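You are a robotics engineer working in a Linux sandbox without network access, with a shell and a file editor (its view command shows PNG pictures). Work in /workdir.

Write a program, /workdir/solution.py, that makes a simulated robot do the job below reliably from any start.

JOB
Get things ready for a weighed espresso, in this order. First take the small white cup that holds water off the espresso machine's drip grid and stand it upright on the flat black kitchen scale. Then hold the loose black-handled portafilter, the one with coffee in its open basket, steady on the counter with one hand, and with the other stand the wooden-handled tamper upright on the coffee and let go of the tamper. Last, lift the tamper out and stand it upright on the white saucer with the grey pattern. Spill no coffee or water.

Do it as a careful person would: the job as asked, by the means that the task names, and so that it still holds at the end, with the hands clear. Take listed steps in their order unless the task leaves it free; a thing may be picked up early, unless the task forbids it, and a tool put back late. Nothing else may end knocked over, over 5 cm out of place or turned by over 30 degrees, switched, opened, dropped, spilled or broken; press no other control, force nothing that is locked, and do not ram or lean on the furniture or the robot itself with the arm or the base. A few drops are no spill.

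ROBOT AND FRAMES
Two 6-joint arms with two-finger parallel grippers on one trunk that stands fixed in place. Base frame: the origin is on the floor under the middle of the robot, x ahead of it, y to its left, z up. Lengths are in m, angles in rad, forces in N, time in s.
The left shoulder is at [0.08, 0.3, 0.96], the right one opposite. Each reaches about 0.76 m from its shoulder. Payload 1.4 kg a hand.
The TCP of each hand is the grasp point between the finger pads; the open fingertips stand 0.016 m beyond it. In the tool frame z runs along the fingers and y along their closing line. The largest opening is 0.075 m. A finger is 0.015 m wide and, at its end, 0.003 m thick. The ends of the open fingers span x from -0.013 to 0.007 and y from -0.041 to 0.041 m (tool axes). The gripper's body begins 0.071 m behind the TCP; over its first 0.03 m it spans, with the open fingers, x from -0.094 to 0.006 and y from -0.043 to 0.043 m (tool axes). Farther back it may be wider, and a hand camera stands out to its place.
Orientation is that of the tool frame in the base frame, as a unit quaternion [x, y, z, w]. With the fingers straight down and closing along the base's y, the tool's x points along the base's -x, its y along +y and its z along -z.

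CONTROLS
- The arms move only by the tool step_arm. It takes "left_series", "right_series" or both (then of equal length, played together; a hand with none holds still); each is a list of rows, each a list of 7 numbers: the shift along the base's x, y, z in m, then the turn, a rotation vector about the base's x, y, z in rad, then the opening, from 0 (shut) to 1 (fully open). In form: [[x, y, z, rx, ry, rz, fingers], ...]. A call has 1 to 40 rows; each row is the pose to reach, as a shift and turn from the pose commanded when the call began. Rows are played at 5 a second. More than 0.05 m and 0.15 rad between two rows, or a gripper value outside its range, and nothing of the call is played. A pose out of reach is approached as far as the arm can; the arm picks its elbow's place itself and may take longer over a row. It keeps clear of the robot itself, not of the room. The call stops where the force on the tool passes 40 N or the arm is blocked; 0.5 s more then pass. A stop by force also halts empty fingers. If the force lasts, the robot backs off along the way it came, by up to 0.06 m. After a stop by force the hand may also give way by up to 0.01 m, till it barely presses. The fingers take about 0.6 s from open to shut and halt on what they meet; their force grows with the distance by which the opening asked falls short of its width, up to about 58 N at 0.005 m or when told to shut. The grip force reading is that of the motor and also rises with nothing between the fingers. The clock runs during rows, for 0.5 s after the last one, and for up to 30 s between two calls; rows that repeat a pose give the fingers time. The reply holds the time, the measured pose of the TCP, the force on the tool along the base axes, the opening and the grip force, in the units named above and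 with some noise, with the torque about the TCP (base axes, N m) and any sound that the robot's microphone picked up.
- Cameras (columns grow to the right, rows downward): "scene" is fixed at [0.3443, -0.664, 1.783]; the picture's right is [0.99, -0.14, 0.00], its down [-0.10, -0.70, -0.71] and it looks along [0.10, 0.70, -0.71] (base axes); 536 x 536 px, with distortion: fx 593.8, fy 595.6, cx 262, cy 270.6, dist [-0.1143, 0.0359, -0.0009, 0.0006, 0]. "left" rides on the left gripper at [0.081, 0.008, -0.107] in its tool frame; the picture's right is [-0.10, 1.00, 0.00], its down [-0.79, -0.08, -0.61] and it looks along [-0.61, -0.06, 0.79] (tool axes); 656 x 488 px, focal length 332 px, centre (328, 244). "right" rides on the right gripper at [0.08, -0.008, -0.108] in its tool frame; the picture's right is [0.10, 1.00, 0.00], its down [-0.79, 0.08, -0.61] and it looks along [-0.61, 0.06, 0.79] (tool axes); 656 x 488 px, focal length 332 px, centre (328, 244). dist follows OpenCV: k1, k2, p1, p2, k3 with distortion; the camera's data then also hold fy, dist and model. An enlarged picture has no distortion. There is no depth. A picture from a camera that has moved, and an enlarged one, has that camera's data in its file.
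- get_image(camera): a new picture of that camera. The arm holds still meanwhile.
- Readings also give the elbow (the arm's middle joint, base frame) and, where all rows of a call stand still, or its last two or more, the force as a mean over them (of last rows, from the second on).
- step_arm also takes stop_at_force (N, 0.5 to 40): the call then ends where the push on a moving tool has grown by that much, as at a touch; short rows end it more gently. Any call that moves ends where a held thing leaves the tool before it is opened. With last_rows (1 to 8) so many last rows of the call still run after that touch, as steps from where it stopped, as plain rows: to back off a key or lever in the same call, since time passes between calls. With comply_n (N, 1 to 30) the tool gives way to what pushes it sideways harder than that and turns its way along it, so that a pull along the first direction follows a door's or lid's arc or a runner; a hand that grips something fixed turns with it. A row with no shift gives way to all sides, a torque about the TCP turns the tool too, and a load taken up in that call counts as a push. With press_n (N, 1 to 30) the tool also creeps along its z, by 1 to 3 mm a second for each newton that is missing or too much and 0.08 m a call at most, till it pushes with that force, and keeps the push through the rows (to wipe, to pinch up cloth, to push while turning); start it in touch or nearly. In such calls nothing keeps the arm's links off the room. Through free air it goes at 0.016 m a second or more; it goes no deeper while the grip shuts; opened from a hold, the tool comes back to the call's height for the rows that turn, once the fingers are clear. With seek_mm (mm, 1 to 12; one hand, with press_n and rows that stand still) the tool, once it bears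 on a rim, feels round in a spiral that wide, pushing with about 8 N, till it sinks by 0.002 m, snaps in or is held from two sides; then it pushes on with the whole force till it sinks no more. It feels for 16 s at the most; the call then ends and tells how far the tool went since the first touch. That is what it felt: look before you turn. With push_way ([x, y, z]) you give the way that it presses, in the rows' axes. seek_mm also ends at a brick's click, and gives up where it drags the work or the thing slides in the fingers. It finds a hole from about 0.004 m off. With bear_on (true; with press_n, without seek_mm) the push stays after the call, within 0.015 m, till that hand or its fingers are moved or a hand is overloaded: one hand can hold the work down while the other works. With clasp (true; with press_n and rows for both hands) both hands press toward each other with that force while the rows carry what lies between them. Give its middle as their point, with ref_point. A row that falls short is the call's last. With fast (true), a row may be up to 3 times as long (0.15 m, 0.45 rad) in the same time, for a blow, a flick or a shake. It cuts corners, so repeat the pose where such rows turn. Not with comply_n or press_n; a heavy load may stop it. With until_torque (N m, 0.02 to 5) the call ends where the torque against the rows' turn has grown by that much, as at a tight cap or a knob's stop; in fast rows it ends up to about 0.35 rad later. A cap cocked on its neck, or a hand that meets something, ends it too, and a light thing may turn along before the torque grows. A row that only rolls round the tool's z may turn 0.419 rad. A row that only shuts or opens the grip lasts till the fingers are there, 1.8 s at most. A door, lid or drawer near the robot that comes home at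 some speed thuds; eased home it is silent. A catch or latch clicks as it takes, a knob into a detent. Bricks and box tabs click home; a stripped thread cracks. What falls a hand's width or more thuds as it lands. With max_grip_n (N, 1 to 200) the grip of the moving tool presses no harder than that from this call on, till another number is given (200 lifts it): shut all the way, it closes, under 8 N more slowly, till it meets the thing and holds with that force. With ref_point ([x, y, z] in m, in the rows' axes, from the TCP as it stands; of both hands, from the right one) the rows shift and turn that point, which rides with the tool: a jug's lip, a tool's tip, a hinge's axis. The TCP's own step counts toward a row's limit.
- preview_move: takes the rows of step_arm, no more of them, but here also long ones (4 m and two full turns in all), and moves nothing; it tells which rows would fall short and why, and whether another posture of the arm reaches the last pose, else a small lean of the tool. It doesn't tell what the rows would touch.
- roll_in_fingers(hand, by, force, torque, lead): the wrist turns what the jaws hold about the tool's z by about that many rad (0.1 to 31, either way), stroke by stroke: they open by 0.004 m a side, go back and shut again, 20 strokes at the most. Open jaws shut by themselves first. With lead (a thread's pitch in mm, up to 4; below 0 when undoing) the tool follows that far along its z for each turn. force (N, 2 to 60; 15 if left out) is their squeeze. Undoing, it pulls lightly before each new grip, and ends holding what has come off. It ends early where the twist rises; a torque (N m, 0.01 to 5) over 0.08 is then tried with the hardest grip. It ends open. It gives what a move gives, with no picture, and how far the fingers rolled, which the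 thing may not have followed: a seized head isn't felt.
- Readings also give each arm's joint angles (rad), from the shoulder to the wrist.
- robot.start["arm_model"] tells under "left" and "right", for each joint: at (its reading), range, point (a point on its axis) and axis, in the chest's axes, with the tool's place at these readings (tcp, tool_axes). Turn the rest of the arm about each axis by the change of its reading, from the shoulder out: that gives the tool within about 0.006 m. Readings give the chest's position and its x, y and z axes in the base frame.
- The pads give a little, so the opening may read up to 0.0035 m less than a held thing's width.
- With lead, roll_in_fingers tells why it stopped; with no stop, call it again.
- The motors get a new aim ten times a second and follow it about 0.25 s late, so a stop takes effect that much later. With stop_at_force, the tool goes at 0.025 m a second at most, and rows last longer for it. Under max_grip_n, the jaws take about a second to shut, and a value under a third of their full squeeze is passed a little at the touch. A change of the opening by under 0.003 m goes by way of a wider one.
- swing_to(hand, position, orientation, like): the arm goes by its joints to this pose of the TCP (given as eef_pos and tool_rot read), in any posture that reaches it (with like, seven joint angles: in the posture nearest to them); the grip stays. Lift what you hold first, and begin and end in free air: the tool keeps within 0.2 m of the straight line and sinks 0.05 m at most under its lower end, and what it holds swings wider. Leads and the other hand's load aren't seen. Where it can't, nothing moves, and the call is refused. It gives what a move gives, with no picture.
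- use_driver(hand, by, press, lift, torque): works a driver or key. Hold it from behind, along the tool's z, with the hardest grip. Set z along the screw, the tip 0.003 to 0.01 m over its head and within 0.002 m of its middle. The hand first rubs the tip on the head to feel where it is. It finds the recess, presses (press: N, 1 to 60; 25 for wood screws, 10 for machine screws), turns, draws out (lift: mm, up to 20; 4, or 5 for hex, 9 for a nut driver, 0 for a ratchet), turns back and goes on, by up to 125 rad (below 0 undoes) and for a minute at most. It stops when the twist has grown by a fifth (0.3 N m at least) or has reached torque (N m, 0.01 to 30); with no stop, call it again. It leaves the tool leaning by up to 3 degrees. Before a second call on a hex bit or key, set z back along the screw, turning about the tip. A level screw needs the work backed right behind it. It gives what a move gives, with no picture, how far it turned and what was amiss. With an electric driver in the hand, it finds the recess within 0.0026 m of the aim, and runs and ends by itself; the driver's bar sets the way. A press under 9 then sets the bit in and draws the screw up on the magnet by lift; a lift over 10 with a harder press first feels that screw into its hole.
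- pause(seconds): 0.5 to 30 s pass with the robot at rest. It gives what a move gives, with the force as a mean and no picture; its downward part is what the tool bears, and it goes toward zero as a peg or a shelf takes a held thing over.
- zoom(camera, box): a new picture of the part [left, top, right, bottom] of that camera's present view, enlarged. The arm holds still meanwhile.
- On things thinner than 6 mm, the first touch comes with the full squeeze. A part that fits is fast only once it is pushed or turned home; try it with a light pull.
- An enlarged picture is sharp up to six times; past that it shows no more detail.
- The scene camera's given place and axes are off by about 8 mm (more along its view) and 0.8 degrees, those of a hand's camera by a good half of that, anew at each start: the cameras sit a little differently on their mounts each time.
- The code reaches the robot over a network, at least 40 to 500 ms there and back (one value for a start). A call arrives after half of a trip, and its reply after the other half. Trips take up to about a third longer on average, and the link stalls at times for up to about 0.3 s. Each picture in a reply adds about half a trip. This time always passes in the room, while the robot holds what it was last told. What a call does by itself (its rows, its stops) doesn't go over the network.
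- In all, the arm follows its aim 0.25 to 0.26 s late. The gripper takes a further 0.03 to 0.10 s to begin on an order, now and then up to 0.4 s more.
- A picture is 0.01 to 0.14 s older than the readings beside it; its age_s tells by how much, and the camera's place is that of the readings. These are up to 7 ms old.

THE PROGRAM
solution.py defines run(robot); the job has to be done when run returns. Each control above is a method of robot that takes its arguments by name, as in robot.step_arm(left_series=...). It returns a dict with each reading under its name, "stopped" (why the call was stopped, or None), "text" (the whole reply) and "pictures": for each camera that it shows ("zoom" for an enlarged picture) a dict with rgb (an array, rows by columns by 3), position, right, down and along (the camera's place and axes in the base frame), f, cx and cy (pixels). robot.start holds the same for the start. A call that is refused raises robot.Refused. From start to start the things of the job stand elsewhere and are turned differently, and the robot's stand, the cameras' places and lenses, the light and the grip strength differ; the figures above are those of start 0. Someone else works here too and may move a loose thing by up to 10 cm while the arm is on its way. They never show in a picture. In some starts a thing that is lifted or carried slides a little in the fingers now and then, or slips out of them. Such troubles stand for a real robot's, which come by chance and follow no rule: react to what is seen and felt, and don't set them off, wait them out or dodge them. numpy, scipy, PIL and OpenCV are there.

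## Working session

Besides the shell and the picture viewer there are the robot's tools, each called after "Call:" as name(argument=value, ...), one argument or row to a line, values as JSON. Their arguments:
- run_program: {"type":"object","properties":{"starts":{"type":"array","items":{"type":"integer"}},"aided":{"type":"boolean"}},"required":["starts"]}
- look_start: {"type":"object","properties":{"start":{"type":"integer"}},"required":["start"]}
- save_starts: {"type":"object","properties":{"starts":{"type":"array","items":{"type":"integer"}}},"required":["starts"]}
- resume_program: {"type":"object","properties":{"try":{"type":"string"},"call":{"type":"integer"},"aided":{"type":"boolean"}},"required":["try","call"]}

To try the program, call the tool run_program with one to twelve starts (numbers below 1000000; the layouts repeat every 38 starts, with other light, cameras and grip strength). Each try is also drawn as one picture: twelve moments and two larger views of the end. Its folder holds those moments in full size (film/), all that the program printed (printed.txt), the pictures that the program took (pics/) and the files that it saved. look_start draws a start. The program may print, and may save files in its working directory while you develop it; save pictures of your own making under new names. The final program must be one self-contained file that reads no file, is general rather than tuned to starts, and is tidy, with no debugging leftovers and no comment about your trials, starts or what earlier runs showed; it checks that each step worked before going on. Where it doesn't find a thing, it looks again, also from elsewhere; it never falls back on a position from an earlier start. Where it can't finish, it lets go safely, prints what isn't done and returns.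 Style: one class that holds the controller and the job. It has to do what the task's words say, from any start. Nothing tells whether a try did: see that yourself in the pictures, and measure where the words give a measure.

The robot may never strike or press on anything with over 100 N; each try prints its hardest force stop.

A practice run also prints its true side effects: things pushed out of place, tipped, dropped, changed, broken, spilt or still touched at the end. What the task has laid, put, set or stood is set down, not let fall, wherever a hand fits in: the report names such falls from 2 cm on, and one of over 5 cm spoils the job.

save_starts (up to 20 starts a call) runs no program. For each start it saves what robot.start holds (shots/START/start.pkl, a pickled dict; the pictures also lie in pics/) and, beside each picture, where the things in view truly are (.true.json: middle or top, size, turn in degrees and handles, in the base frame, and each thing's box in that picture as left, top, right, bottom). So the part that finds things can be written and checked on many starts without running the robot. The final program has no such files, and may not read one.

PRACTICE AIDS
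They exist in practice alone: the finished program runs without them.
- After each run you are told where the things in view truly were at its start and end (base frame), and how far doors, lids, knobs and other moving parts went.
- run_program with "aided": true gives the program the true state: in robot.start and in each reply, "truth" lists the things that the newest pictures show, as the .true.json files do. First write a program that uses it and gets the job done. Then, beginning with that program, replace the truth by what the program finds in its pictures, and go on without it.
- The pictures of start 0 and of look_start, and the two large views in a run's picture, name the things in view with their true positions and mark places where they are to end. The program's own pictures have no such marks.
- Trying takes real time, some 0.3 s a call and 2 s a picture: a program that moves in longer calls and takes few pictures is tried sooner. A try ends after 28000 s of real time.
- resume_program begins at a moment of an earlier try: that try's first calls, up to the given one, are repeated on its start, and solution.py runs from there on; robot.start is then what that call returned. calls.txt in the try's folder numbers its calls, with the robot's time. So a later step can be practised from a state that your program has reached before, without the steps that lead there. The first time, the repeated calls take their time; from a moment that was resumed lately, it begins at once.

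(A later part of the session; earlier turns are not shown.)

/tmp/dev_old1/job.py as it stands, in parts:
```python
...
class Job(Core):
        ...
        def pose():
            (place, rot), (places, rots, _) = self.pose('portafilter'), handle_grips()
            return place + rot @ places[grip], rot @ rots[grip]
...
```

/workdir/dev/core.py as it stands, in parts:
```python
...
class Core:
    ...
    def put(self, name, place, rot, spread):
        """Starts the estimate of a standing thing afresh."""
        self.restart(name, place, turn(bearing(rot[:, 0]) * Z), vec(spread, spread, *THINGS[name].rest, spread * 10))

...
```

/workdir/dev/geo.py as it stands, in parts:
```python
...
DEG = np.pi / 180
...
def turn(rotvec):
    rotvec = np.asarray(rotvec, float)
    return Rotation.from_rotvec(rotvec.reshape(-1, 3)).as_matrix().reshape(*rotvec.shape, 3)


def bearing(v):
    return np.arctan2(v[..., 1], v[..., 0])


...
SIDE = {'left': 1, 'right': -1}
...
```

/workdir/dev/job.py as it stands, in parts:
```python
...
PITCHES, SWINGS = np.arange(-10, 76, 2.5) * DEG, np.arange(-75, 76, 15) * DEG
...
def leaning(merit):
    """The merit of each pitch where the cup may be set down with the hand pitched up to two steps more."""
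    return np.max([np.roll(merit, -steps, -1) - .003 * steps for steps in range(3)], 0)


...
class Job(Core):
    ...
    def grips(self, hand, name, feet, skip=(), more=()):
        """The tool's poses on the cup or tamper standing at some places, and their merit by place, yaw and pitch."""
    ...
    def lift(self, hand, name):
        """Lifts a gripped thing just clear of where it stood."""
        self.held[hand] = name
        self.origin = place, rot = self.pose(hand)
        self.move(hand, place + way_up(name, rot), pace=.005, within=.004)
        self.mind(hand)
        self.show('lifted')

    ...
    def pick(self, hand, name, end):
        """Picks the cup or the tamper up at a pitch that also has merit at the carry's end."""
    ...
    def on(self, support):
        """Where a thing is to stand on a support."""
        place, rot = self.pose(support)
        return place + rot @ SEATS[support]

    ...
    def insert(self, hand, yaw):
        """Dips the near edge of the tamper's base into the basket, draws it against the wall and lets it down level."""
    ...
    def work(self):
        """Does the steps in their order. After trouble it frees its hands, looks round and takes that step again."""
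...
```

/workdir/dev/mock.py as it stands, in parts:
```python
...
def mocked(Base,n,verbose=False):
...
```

View /tmp/a.png

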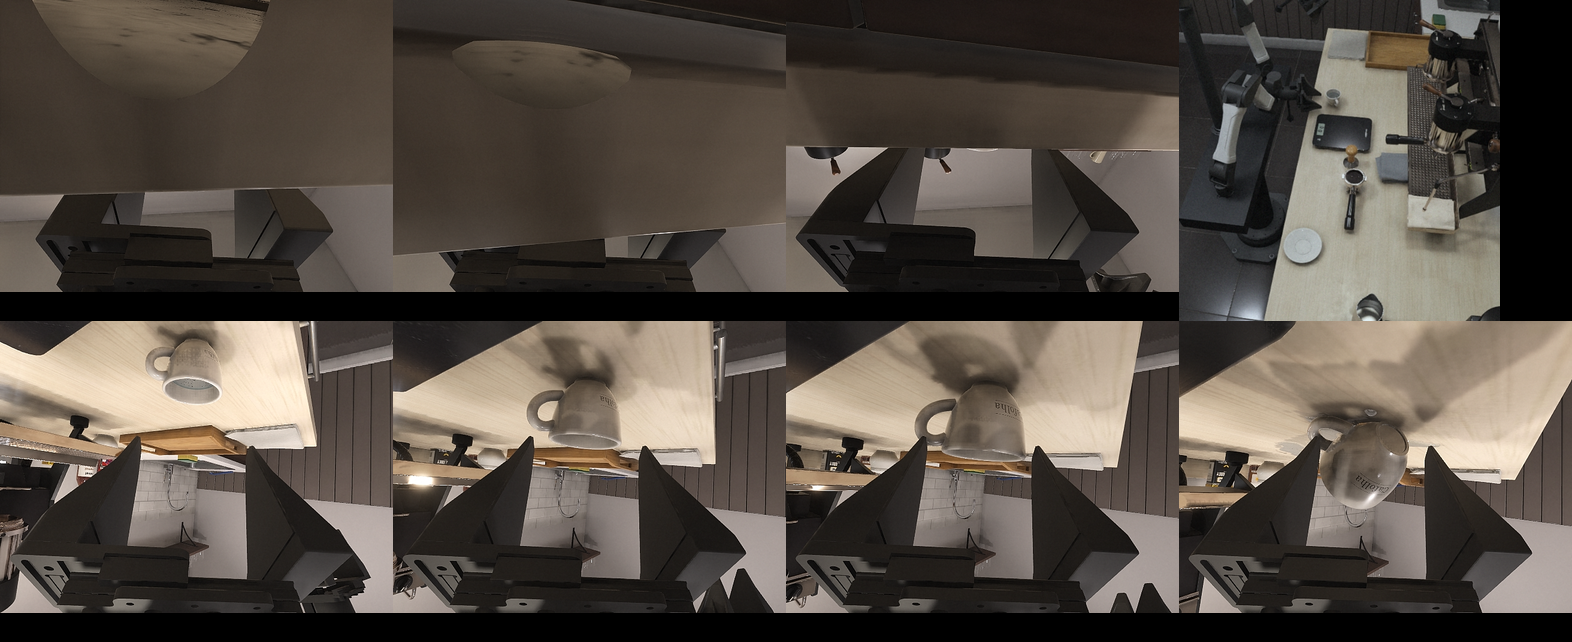

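View /tmp/b.png

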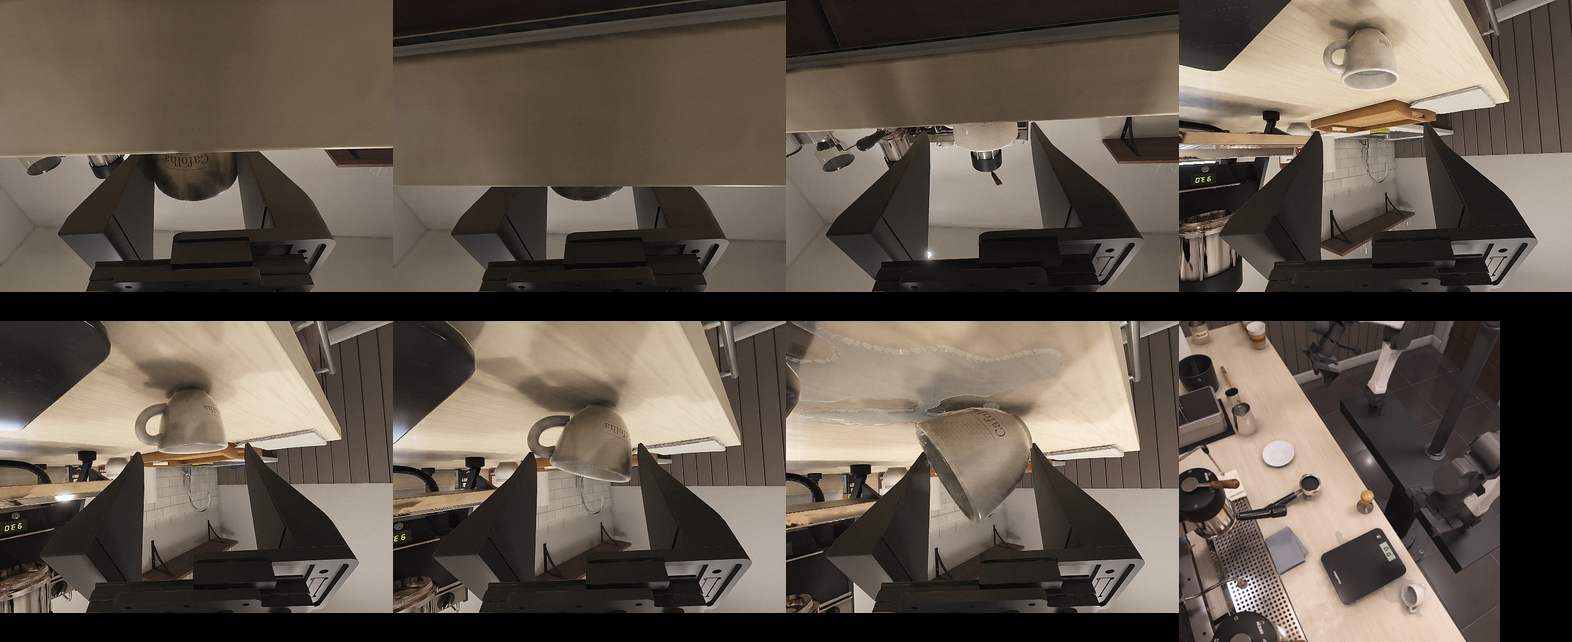

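```bash
cd /workdir; cat > /tmp/e1.py <<'EOF'
"The cup's second grip: merit by yaw."
import sys,io,contextlib; sys.path.insert(0,'/tmp/snap')
from mock import *
from job import *
class Stop(Exception): pass
for n in map(int,sys.argv[1:]):
    b=mocked(Job,n); lift=b.lift; let=b.let_go; pick=b.pick; st={}
    def l(hand,name):
        p,r=b.pose('cup'); y=bearing(b.pose(hand)[1][:,2]); th=(bearing(r[:,0])-y)/DEG; st['first']=(hand,round(y/DEG),round(th),round(np.arcsin(-b.pose(hand)[1][2,2])/DEG))
        if th<-60: b.put('cup',p,turn((y-60*DEG)*Z),.003)
        lift(hand,name)
    def g(hand): st['down']=(round(bearing(b.pose(hand)[1][:,2])/DEG),round(np.arcsin(-b.pose(hand)[1][2,2])/DEG),b.pose('cup')[0].round(3)); let(hand)
    def pk(hand,name,end):
        if name!='cup': raise Stop
        if 'down' in st:
            print(n,'cup y %.2f'%(b.pose('machine')[0][1]+.177),st,'ear',round(bearing(b.pose('cup')[1][:,0])/DEG),hand)
            for h in SIDE:
                P,R,M=b.grips(h,'cup',b.pose('cup')[0]); E=leaning(b.grips(h,'cup',b.on('scale'))[2].max(0)); J=np.minimum(M,E)
                if J.max()>-.01: print('    ',h,' '.join('%d:%d(p%d)'%(bearing(R[i,10,:,2])/DEG,J[i].max()*1e3,PITCHES[J[i].argmax()]/DEG) for i in range(len(J)) if J[i].max()>-.01),flush=True)
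            raise Stop
        pick(hand,name,end)
    b.lift=l; b.let_go=g; b.pick=pk
    try: b.work()
    except Stop: pass
    if 'down' not in st or b.pose('cup')[0][2]>.915: print(n,'direct',st)
EOF
export OMP_NUM_THREADS=1; (python /tmp/e1.py $(seq 0 2 37) > /tmp/e_a.txt & python /tmp/e1.py $(seq 1 2 37) > /tmp/e_b.txt; wait); cat /tmp/e_a.txt /tmp/e_b.txt | sed 's/array//; s/np.float64//g'| cut -c1-200
```

```text
0 cup y 0.25 {'first': ('left', -19, -79, 8), 'down': (-6, 8, ([0.393, 0.45 , 0.905]))} ear -66 left
     left -50:18(p40) -35:19(p37) -20:19(p37) -5:19(p37) 9:19(p37) 24:19(p37) 39:19(p37) 54:18(p40) 69:18(p45) 84:18(p47) 99:18(p47)
2 cup y 0.35 {'first': ('left', -11, -87, 5), 'down': (7, 5, ([0.393, 0.55 , 0.905]))} ear -53 left
     left -38:18(p40) -23:19(p37) -8:19(p37) 6:19(p37) 21:19(p37) 36:19(p37) 51:19(p37) 66:18(p45) 81:18(p45) 96:18(p47) 111:18(p47)
4 cup y 0.15 {'first': ('left', -12, -86, 7), 'down': (-21, 8, ([0.393, 0.35 , 0.905]))} ear -81 left
     left -66:18(p40) -51:18(p40) -36:19(p37) -21:19(p37) -6:19(p37) 8:19(p37) 23:19(p37) 38:19(p37) 53:18(p40) 68:18(p45) 83:18(p47)
     right 47:-1(p20)
6 cup y 0.15 {'first': ('left', -12, -86, 5), 'down': (-12, 5, ([0.393, 0.   , 0.905]))} ear -72 right
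     left -117:13(p47) -102:18(p47) -87:18(p45) -72:18(p45) -57:18(p40) -42:19(p37) -27:19(p37) -12:19(p37) 2:19(p37) 17:17(p37) 32:9(p55)
     right -32:12(p42) -17:19(p35) -2:19(p35) 12:19(p35) 27:10(p25) 42:2(p42) 57:2(p42) 72:8(p42)
8 cup y 0.15 {'first': ('left', -12, -86, 7), 'down': (-21, 8, ([0.393, 0.35 , 0.905]))} ear -81 left
     left -66:18(p40) -51:18(p40) -36:19(p37) -21:19(p37) -6:19(p37) 8:19(p37) 23:19(p37) 38:19(p37) 53:18(p40) 68:18(p45) 83:18(p47)
     right 47:-1(p20)
10 cup y 0.25 {'first': ('left', -19, -79, 8), 'down': (-6, 8, ([0.393, 0.45 , 0.905]))} ear -66 left
     left -50:18(p40) -35:19(p37) -20:19(p37) -5:19(p37) 9:19(p37) 24:19(p37) 39:19(p37) 54:18(p40) 69:18(p45) 84:18(p47) 99:18(p47)
12 cup y -0.05 {'first': ('right', 4, -102, -3), 'down': (8, 0, ([0.393, 0.15 , 0.905]))} ear -52 left
     left -99:18(p40) -84:18(p40) -69:18(p40) -54:18(p40) -39:19(p32) -24:19(p32) -9:19(p32) 5:19(p32) 20:19(p32) 35:19(p32) 50:18(p40)
     right -6:18(p35) 8:18(p35) 23:18(p35) 38:18(p35) 53:18(p40) 68:18(p45) 83:18(p45) 98:18(p45) 113:0(p37)
14 cup y 0.25 {'first': ('left', -19, -79, 8), 'down': (-6, 8, ([0.393, 0.45 , 0.905]))} ear -66 left
     left -50:18(p40) -35:19(p37) -20:19(p37) -5:19(p37) 9:19(p37) 24:19(p37) 39:19(p37) 54:18(p40) 69:18(p45) 84:18(p47) 99:18(p47)
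16 cup y 0.25 {'first': ('left', -19, -79, 8), 'down': (-1, 8, ([0.393, 0.1  , 0.905]))} ear -61 left
     left -105:7(p75) -90:4(p75) -75:10(p42) -60:18(p42) -45:19(p37) -30:19(p37) -15:19(p37) 0:19(p37) 14:19(p37) 29:19(p37) 44:19(p37)
     right -9:7(p25) 5:7(p25) 20:7(p25) 35:7(p25) 50:-5(p25)
18 cup y 0.25 {'first': ('left', -19, -79, 8), 'down': (-6, 8, ([0.393, 0.45 , 0.905]))} ear -66 left
     left -50:18(p40) -35:19(p37) -20:19(p37) -5:19(p37) 9:19(p37) 24:19(p37) 39:19(p37) 54:18(p40) 69:18(p45) 84:18(p47) 99:18(p47)
20 cup y 0.15 {'first': ('left', -12, -86, 5), 'down': (-12, 5, ([0.393, 0.   , 0.905]))} ear -72 right
     left -117:0(p65) -102:1(p75) -87:7(p42) -72:14(p45) -57:18(p40) -42:19(p37) -27:19(p37) -12:19(p37) 2:19(p37) 17:19(p37) 32:13(p47)
     right -32:12(p42) -17:19(p35) -2:19(p35) 12:19(p35) 27:19(p35) 42:19(p35) 57:18(p40) 72:10(p42) 87:8(p42) 102:1(p42) 117:-9(p45)
22 cup y 0.15 {'first': ('left', -12, -86, 7), 'down': (-21, 8, ([0.393, 0.35 , 0.905]))} ear -81 left
     left -66:18(p40) -51:18(p40) -36:19(p37) -21:19(p37) -6:19(p37) 8:19(p37) 23:19(p37) 38:19(p37) 53:18(p40) 68:18(p45) 83:18(p47)
     right 47:-4(p20)
24 cup y 0.35 {'first': ('left', -11, -87, 5), 'down': (7, 5, ([0.393, 0.55 , 0.905]))} ear -53 left
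     left -38:18(p40) -23:19(p37) -8:19(p37) 6:19(p37) 21:19(p37) 36:19(p37) 51:19(p37) 66:18(p45) 81:18(p45) 96:18(p47) 111:18(p47)
26 cup y 0.25 {'first': ('left', -19, -79, 8), 'down': (-6, 8, ([0.393, 0.45 , 0.905]))} ear -66 left
     left -50:18(p40) -35:19(p37) -20:19(p37) -5:19(p37) 9:19(p37) 24:19(p37) 39:19(p37) 54:18(p40) 69:18(p45) 84:18(p47) 99:18(p47)
28 cup y 0.20 {'first': ('left', -8, -90, 5), 'down': (-7, 5, ([0.393, 0.05 , 0.905]))} ear -67 left
     left -111:10(p75) -96:10(p50) -81:17(p45) -66:18(p45) -51:19(p37) -36:19(p37) -21:19(p37) -6:19(p37) 8:19(p37) 23:19(p37) 38:18(p40)
     right -13:18(p32) 1:18(p32) 16:18(p32) 31:18(p32) 46:12(p32) 61:7(p35) 76:-9(p35) 91:-5(p35) 106:-4(p29)
30 cup y 0.15 {'first': ('left', -12, -86, 5), 'down': (-12, 5, ([0.393, 0.   , 0.905]))} ear -72 left
     left -117:13(p47) -102:18(p47) -87:18(p45) -72:18(p45) -57:18(p40) -42:19(p37) -27:19(p37) -12:18(p32) 2:11(p27) 17:3(p75) 32:1(p65)
     right -32:12(p42) -17:19(p35) -2:14(p27) 12:6(p25) 27:-4(p27) 42:-7(p45) 57:-7(p45) 72:-2(p42) 87:-2(p40) 102:0(p42) 117:-6(p45)
32 cup y 0.35 {'first': ('left', -11, -87, 5), 'down': (7, 5, ([0.393, 0.55 , 0.905]))} ear -53 left
     left -38:18(p40) -23:19(p37) -8:19(p37) 6:19(p37) 21:19(p37) 36:19(p37) 51:19(p37) 66:18(p45) 81:18(p45) 96:18(p47) 111:18(p47)
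34 cup y 0.15 {'first': ('left', -12, -86, 7), 'down': (-21, 8, ([0.393, 0.35 , 0.905]))} ear -81 left
     left -66:18(p40) -51:18(p40) -36:19(p37) -21:19(p37) -6:19(p37) 8:19(p37) 23:19(p37) 38:19(p37) 53:18(p40) 68:18(p45) 83:18(p47)
     right 47:-1(p20)
36 cup y -0.15 {'first': ('right', -3, -95, 8), 'down': (1, 8, ([0.393, 0.05 , 0.905]))} ear -59 left
     left -111:18(p40) -96:18(p40) -81:18(p40) -66:18(p40) -51:19(p37) -36:19(p32) -21:19(p32) -6:19(p32) 8:19(p32) 23:19(p32) 38:18(p40)
     right -13:18(p40) 1:18(p40) 16:18(p40) 31:18(p40) 46:18(p40) 61:18(p42) 76:18(p45) 91:18(p45) 106:18(p47)
1 cup y -0.05 {'first': ('right', 4, -102, -3), 'down': (8, 0, ([0.393, 0.15 , 0.905]))} ear -52 left
     left -99:18(p40) -84:18(p40) -69:18(p40) -54:18(p40) -39:19(p32) -24:19(p32) -9:19(p32) 5:19(p32) 20:19(p32) 35:19(p32) 50:18(p40)
     right -6:18(p35) 8:18(p35) 23:18(p35) 38:18(p35) 53:18(p40) 68:18(p45) 83:18(p45) 98:18(p45) 113:0(p37)
3 cup y 0.35 {'first': ('left', -11, -87, 5), 'down': (7, 5, ([0.393, 0.55 , 0.905]))} ear -53 left
     left -38:18(p40) -23:19(p37) -8:19(p37) 6:19(p37) 21:19(p37) 36:19(p37) 51:19(p37) 66:18(p45) 81:18(p45) 96:18(p47) 111:18(p47)
5 cup y 0.15 {'first': ('left', -12, -86, 7), 'down': (-21, 8, ([0.393, 0.35 , 0.905]))} ear -81 left
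     left -66:18(p40) -51:18(p40) -36:19(p37) -21:19(p37) -6:19(p37) 8:19(p37) 23:19(p37) 38:19(p37) 53:18(p40) 68:18(p45) 83:18(p47)
     right 47:-1(p20)
7 cup y 0.35 {'first': ('left', -11, -87, 5), 'down': (7, 5, ([0.393, 0.55 , 0.905]))} ear -53 left
     left -38:18(p40) -23:19(p37) -8:19(p37) 6:19(p37) 21:19(p37) 36:19(p37) 51:19(p37) 66:18(p45) 81:18(p45) 96:18(p47) 111:18(p47)
9 cup y 0.35 {'first': ('left', -11, -87, 5), 'down': (7, 5, ([0.393, 0.55 , 0.905]))} ear -53 left
     left -38:18(p40) -23:19(p37) -8:19(p37) 6:19(p37) 21:19(p37) 36:19(p37) 51:19(p37) 66:18(p45) 81:18(p45) 96:18(p47) 111:18(p47)
11 cup y 0.15 {'first': ('left', -12, -86, 7), 'down': (-21, 8, ([0.393, 0.35 , 0.905]))} ear -81 left
     left -66:18(p40) -51:18(p40) -36:19(p37) -21:19(p37) -6:19(p37) 8:19(p37) 23:19(p37) 38:19(p37) 53:18(p40) 68:18(p45) 83:18(p47)
     right 47:-1(p20)
13 cup y 0.35 {'first': ('left', -11, -87, 5), 'down': (7, 5, ([0.393, 0.55 , 0.905]))} ear -53 left
     left -38:18(p40) -23:19(p37) -8:19(p37) 6:19(p37) 21:19(p37) 36:19(p37) 51:19(p37) 66:18(p45) 81:18(p45) 96:18(p47) 111:18(p47)
15 cup y 0.25 {'first': ('left', -19, -79, 8), 'down': (-6, 8, ([0.393, 0.45 , 0.905]))} ear -66 left
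     left -50:18(p40) -35:19(p37) -20:19(p37) -5:19(p37) 9:19(p37) 24:19(p37) 39:19(p37) 54:18(p40) 69:18(p45) 84:18(p47) 99:18(p47)
17 cup y -0.35 {'first': ('right', -19, -79, 8), 'down': (-6, 8, ([ 0.393, -0.15 ,  0.905]))} ear -66 right
     right -50:18(p40) -35:19(p37) -20:19(p37) -5:19(p37) 9:19(p37) 24:19(p37) 39:19(p37) 54:18(p40) 69:18(p45) 84:18(p47) 99:18(p47)
19 cup y 0.35 {'first': ('left', -11, -87, 5), 'down': (7, 5, ([0.393, 0.55 , 0.905]))} ear -53 left
     left -38:18(p40) -23:19(p37) -8:19(p37) 6:19(p37) 21:19(p37) 36:19(p37) 51:19(p37) 66:18(p45) 81:18(p45) 96:18(p47) 111:18(p47)
21 cup y 0.15 {'first': ('left', -12, -86, 7), 'down': (-21, 8, ([0.393, 0.35 , 0.905]))} ear -81 left
     left -66:18(p40) -51:18(p40) -36:19(p37) -21:19(p37) -6:19(p37) 8:19(p37) 23:19(p37) 38:19(p37) 53:18(p40) 68:18(p45) 83:18(p47)
     right 47:-1(p20)
23 cup y 0.35 {'first': ('left', -11, -87, 5), 'down': (13, 5, ([0.393, 0.2  , 0.905]))} ear -47 left
     left -91:18(p47) -76:18(p47) -61:18(p42) -46:19(p37) -31:19(p37) -16:19(p37) -1:19(p37) 13:19(p37) 28:19(p37) 43:19(p37) 58:18(p40)
25 cup y 0.35 {'first': ('left', -11, -87, 5), 'down': (13, 5, ([0.393, 0.2  , 0.905]))} ear -47 left
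     left -91:18(p47) -76:18(p47) -61:18(p42) -46:19(p37) -31:19(p37) -16:19(p37) -1:19(p37) 13:19(p37) 28:19(p37) 43:18(p47) 58:18(p52)
27 cup y 0.25 {'first': ('left', -19, -79, 8), 'down': (-6, 8, ([0.393, 0.45 , 0.905]))} ear -66 left
     left -50:18(p40) -35:19(p37) -20:19(p37) -5:19(p37) 9:19(p37) 24:19(p37) 39:19(p37) 54:18(p40) 69:18(p45) 84:18(p47) 99:18(p47)
29 cup y -0.05 {'first': ('right', 4, -102, -2), 'down': (8, 0, ([0.393, 0.15 , 0.905]))} ear -52 left
     left -99:18(p40) -84:18(p40) -69:18(p40) -54:18(p40) -39:19(p32) -24:19(p32) -9:19(p32) 5:19(p32) 20:19(p32) 35:19(p32) 50:18(p40)
     right -6:18(p35) 8:18(p35) 23:18(p35) 38:18(p35) 53:18(p40) 68:18(p45) 83:18(p45) 98:18(p45) 113:0(p37)
31 cup y 0.35 {'first': ('left', -11, -87, 5), 'down': (7, 5, ([0.393, 0.55 , 0.905]))} ear -53 left
     left -38:18(p40) -23:19(p37) -8:19(p37) 6:19(p37) 21:19(p37) 36:19(p37) 51:19(p37) 66:18(p45) 81:18(p45) 96:18(p47) 111:18(p47)
33 cup y 0.20 {'first': ('left', -8, -90, -7), 'down': (-22, -3, ([ 0.408, -0.15 ,  0.905]))} ear -82 left
     left -112:6(p35) -97:18(p42) -82:18(p40) -67:19(p37) -52:19(p37) -37:19(p37) -22:19(p37) -7:19(p37) 7:18(p32)
     right -51:0(p27) -36:2(p25) -21:2(p25) -6:2(p25) 8:2(p25) 23:2(p25) 38:2(p25) 53:2(p25) 68:-4(p27) 83:-6(p27) 98:-7(p27)
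35 cup y 0.25 {'first': ('left', -19, -79, 8), 'down': (-6, 8, ([0.393, 0.45 , 0.905]))} ear -66 left
     left -50:18(p40) -35:19(p37) -20:19(p37) -5:19(p37) 9:19(p37) 24:19(p37) 39:19(p37) 54:18(p40) 69:18(p45) 84:18(p47) 99:18(p47)
37 cup y 0.35 {'first': ('left', -11, -87, 5), 'down': (13, 5, ([0.393, 0.2  , 0.905]))} ear -47 left
     left -91:18(p47) -76:18(p47) -61:18(p42) -46:19(p37) -31:19(p37) -16:19(p37) -1:19(p37) 13:19(p37) 28:19(p37) 43:19(p37) 58:18(p40)
```

```bash
cd /workdir/runs; for d in 034_* 031_*; do echo -n "$d: "; grep -h "^\*\* \(taken\|lifted\|stood\)" $d/log.txt | head -6 | sed -E 's/.*\*\* ([a-z]+) .*espresso cup \[[^]]*\] y(-?[0-9]+).*/\1 \2/' | tr '\n' '|'; grep -h "^take cup\|^bring" $d/log.txt | head -7 | sed -E 's/np.int64//g; s/take cup//; s/ +/ /g' | tr '\n' ' ' | cut -c1-200; echo; done
```

```text
034_start214: taken -77|lifted -77|stood -59|taken -59|lifted -59|stood -26| left ((4), (8)) 0.0214  left ((4), (7)) 0.0206 bring [97.4483 0. ] 0.0229  left ((1), (19)) 0.0233  left ((1), (19)) 0.0233 bring [100.4817 0. ] 0.0190 bring [ 49.2036 -10. ] 0.0247 

034_start215: taken -48|lifted -48|stood -54|taken -54|lifted -54|stood -11| left ((6), (9)) 0.0195  left ((6), (9)) 0.0201 bring [102.9856 0. ] 0.0230  left ((4), (19)) 0.0233  left ((4), (19)) 0.0227 bring [100.7555 0. ] 0.0190 bring [ 46.774 -10. ] 0.0247 

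034_start216: taken -82|lifted -82|stood -69|taken -69|lifted -69|stood -96| left ((4), (7)) 0.0228  left ((4), (7)) 0.0217 bring [84.2381 0. ] 0.0229  left ((2), (19)) 0.0233  left ((2), (19)) 0.0233 bring [42.2347 0. ] 0.0184 bring [ 27.6424 -10. ] 0.0237 

034_start217: taken -51|lifted -51|stood -68|taken -35|lifted -35|stood -62| left ((6), (8)) 0.0230  left ((6), (8)) 0.0230 bring [84.47 0. ] 0.0230  left ((5), (19)) 0.0234  left ((5), (19)) 0.0231 bring [87.2154 0. ] 0.0190 bring [ 19.17 -10. ] 0.0244 

034_start218: taken -71|lifted -71|stood -66|taken -67|lifted -67|stood -40| left ((5), (7)) 0.0205  left ((5), (7)) 0.0206 bring [82.9949 0. ] 0.0229  left ((5), (19)) 0.0234  left ((5), (19)) 0.0234 bring [80.417 0. ] 0.0190 bring [ 38.1491 -10. ] 0.0232 

034_start220: taken -75|lifted -75|stood -75|taken -75|lifted -76|stood -10| left ((5), (6)) 0.0158  left ((5), (6)) 0.0161 bring [77.3539 0. ] 0.0229  right ((1), (18)) 0.0234  right ((1), (18)) 0.0234 bring [138.8006 0. ] 0.0192 bring [ 38.9521 -10. ] 0.0192 

034_start221: taken -60|lifted -60|stood -57|taken -22|lifted -22|stood -107| left ((5), (10)) 0.0233  left ((5), (8)) 0.0233 bring [97.2122 0. ] 0.0231  left ((5), (19)) 0.0234  left ((5), (19)) 0.0234 bring [41.3311 0. ] 0.0181 bring [ 49.9622 -10. ] 0.0247 

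034_start222: taken -74|lifted -74|stood -55|taken -55|lifted -55|stood -83| left ((4), (8)) 0.0213  left ((4), (8)) 0.0212 bring [97.3631 0. ] 0.0230  left ((1), (19)) 0.0232  left ((1), (19)) 0.0232 bring [40.3676 0. ] 0.0181 bring [ 34.8744 -10. ] 0.0239 

034_start224: taken -73|lifted -73|stood -83|taken -82|lifted -83|stood -152| left ((5), (9)) 0.0233  left ((5), (9)) 0.0205 bring [68.5553 0. ] 0.0232  left ((8), (20)) 0.0232  left ((8), (20)) 0.0231 bring [73.5313 0. ] 0.0189 bring [ 46.2239 -10. ] 0.0246 

034_start225: taken -71|lifted -71|stood -56|taken -56|lifted -56|stood -25| left ((5), (9)) 0.0080  left ((5), (9)) 0.0073 bring [101.1042 0. ] 0.0235  left ((1), (19)) 0.0233  left ((1), (19)) 0.0233 bring [87.5972 0. ] 0.0190 bring [ 38.519 -10. ] 0.0245 

034_start227: taken -69|lifted -69|stood -45|taken -45|lifted -45|stood -3| left ((5), (7)) 0.0092  left ((4), (6)) 0.0207  left ((4), (6)) 0.0211 bring [103.3016 2.5 ] 0.0190  left ((4), (19)) 0.0234  left ((4), (19)) 0.0234 bring [101.0566 0. ] 0.0191 

034_start238: taken -71|lifted -71|stood -70|taken -111|lifted -111|stood -153| left ((5), (5)) 0.0187  left ((5), (5)) 0.0189 bring [83.7627 2.5 ] 0.0175  left ((6), (19)) 0.0230  left ((6), (19)) 0.0231 bring [88.1929 0. ] 0.0191 bring [ 41.0927 -10. ] 0.0242 

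031_start193: taken -34|lifted -34|stood -45|taken -27|lifted -27|stood -53| left ((6), (9)) 0.0229  left ((6), (9)) 0.0229 bring [97.0881 0. ] 0.0231  left ((5), (19)) 0.0234  left ((5), (19)) 0.0234 bring [101.0242 0. ] 0.0190 bring [ 49.7233 -10. ] 0.0247 

031_start196: taken -72|lifted -72|stood -72|taken -72|lifted -72|stood -46| left ((5), (8)) 0.0213  left ((5), (8)) 0.0184 bring [77.6729 0. ] 0.0231  left ((5), (19)) 0.0234  left ((5), (19)) 0.0234 bring [73.9668 0. ] 0.0191 bring [ 13.1185 -10. ] 0.0239 

031_start198: taken -73|lifted -74|stood -82|taken -24|lifted -24|stood -78| left ((5), (8)) 0.0216  left ((5), (7)) 0.0154 bring [68.6911 0. ] 0.0187  left ((7), (19)) 0.0233  left ((7), (19)) 0.0231 bring [73.8078 0. ] 0.0190 bring [ 13.0119 -10. ] 0.0244 

031_start199: taken -73|lifted -74|stood -56|taken -56|lifted -56|stood -66| left ((4), (7)) 0.0210  left ((4), (7)) 0.0187 bring [96.9866 0. ] 0.0229  left ((1), (19)) 0.0232  left ((1), (19)) 0.0232 bring [40.885 0. ] 0.0181  left ((9), (23)) 0.0227 

031_start200: taken -71|lifted -71|stood -73|taken -72|lifted -72|stood 7| left ((5), (7)) 0.0205  left ((5), (7)) 0.0169 bring [82.652 0. ] 0.0188  left ((2), (34)) 0.0207  left ((2), (34)) 0.0208 bring [87.4483 0. ] 0.0169 

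031_start201: taken -75|lifted -75|stood -84|taken -84|lifted -84|stood -65| left ((5), (8)) 0.0230  left ((5), (8)) 0.0173 bring [68.5659 0. ] 0.0186  left ((2), (19)) 0.0233  left ((2), (19)) 0.0233 bring [73.849 0. ] 0.0190 bring [ 46.4307 -10. ] 0.0246 

031_start203: taken -76|lifted -76|stood -58|taken -58|lifted -58|stood -25| left ((5), (7)) 0.0191  left ((4), (7)) 0.0195  left ((4), (7)) 0.0192 bring [97.1905 0. ] 0.0228  left ((1), (19)) 0.0233  left ((1), (19)) 0.0233 bring [100.7582 0. ] 0.0191 

031_start204: taken -53|lifted -53|stood -53|taken -53|lifted -53|stood -20| left ((6), (8)) 0.0230  left ((5), (6)) 0.0188  left ((5), (6)) 0.0176 bring [84.7259 0. ] 0.0229  left ((1), (19)) 0.0233  left ((1), (19)) 0.0232 bring [87.268 0. ] 0.0190 

031_start205: taken -71|lifted -71|stood -72|taken -72|lifted -72|stood -83| left ((5), (8)) 0.0231  left ((5), (8)) 0.0173 bring [84.6303 0. ] 0.0230  left ((1), (19)) 0.0233  left ((1), (19)) 0.0233 bring [42.2709 0. ] 0.0182 bring [ 21.5318 -10. ] 0.0207 

031_start211: taken -78|lifted -78|stood -73|taken -60|lifted -60|stood -77| left ((5), (7)) 0.0214  left ((5), (7)) 0.0187 bring [68.6528 0. ] 0.0204  left ((6), (23)) 0.0102  left ((6), (23)) 0.0112 bring [74.1235 0. ] 0.0186 bring [ 49.2156 -10. ] 0.0244 

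031_start212: taken -74|lifted -74|stood -83|taken -84|lifted -84|stood -154| left ((5), (9)) 0.0233  left ((5), (9)) 0.0174 bring [68.6472 0. ] 0.0231  left ((8), (20)) 0.0232  left ((8), (20)) 0.0231 bring [73.8647 0. ] 0.0189 bring [ 30.2236 -10. ] 0.0220 

031_start213: taken -57|lifted -56|stood -43|taken -43|lifted -43|stood -20| left ((5), (9)) 0.0233  left ((5), (9)) 0.0230 bring [103.1797 0. ] 0.0231  left ((5), (19)) 0.0234  left ((5), (19)) 0.0234 bring [100.3356 0. ] 0.0190 bring [ 13.4853 -10. ] 0.0242 
```

```bash
cd /workdir; ls; wc -l dev/*.py; ls runs | tail -30
```

```text
bak
build.py
dev
mont.py
pics
run_a
runs
shots
solution.py
start0
tab.py
   470 dev/core.py
    87 dev/debug.py
     4 dev/ed.py
   196 dev/geo.py
   723 dev/job.py
    31 dev/kin.py
    56 dev/lib.py
     8 dev/main_aided.py
    47 dev/mock.py
    17 dev/offline.py
    14 dev/ortho.py
    11 dev/rec.py
   243 dev/see.py
    94 dev/things.py
    10 dev/truth.py
   121 dev/vis.py
  2132 total
034_start222
034_start224
034_start225
034_start227
034_start238
035_start221
036_start304
036_start305
036_start306
036_start307
036_start308
036_start309
036_start310
036_start311
036_start312
036_start313
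036_start314
036_start315
038_start316
038_start317
038_start318
038_start319
038_start320
038_start321
038_start322
038_start323
038_start324
038_start325
038_start326
038_start327
```

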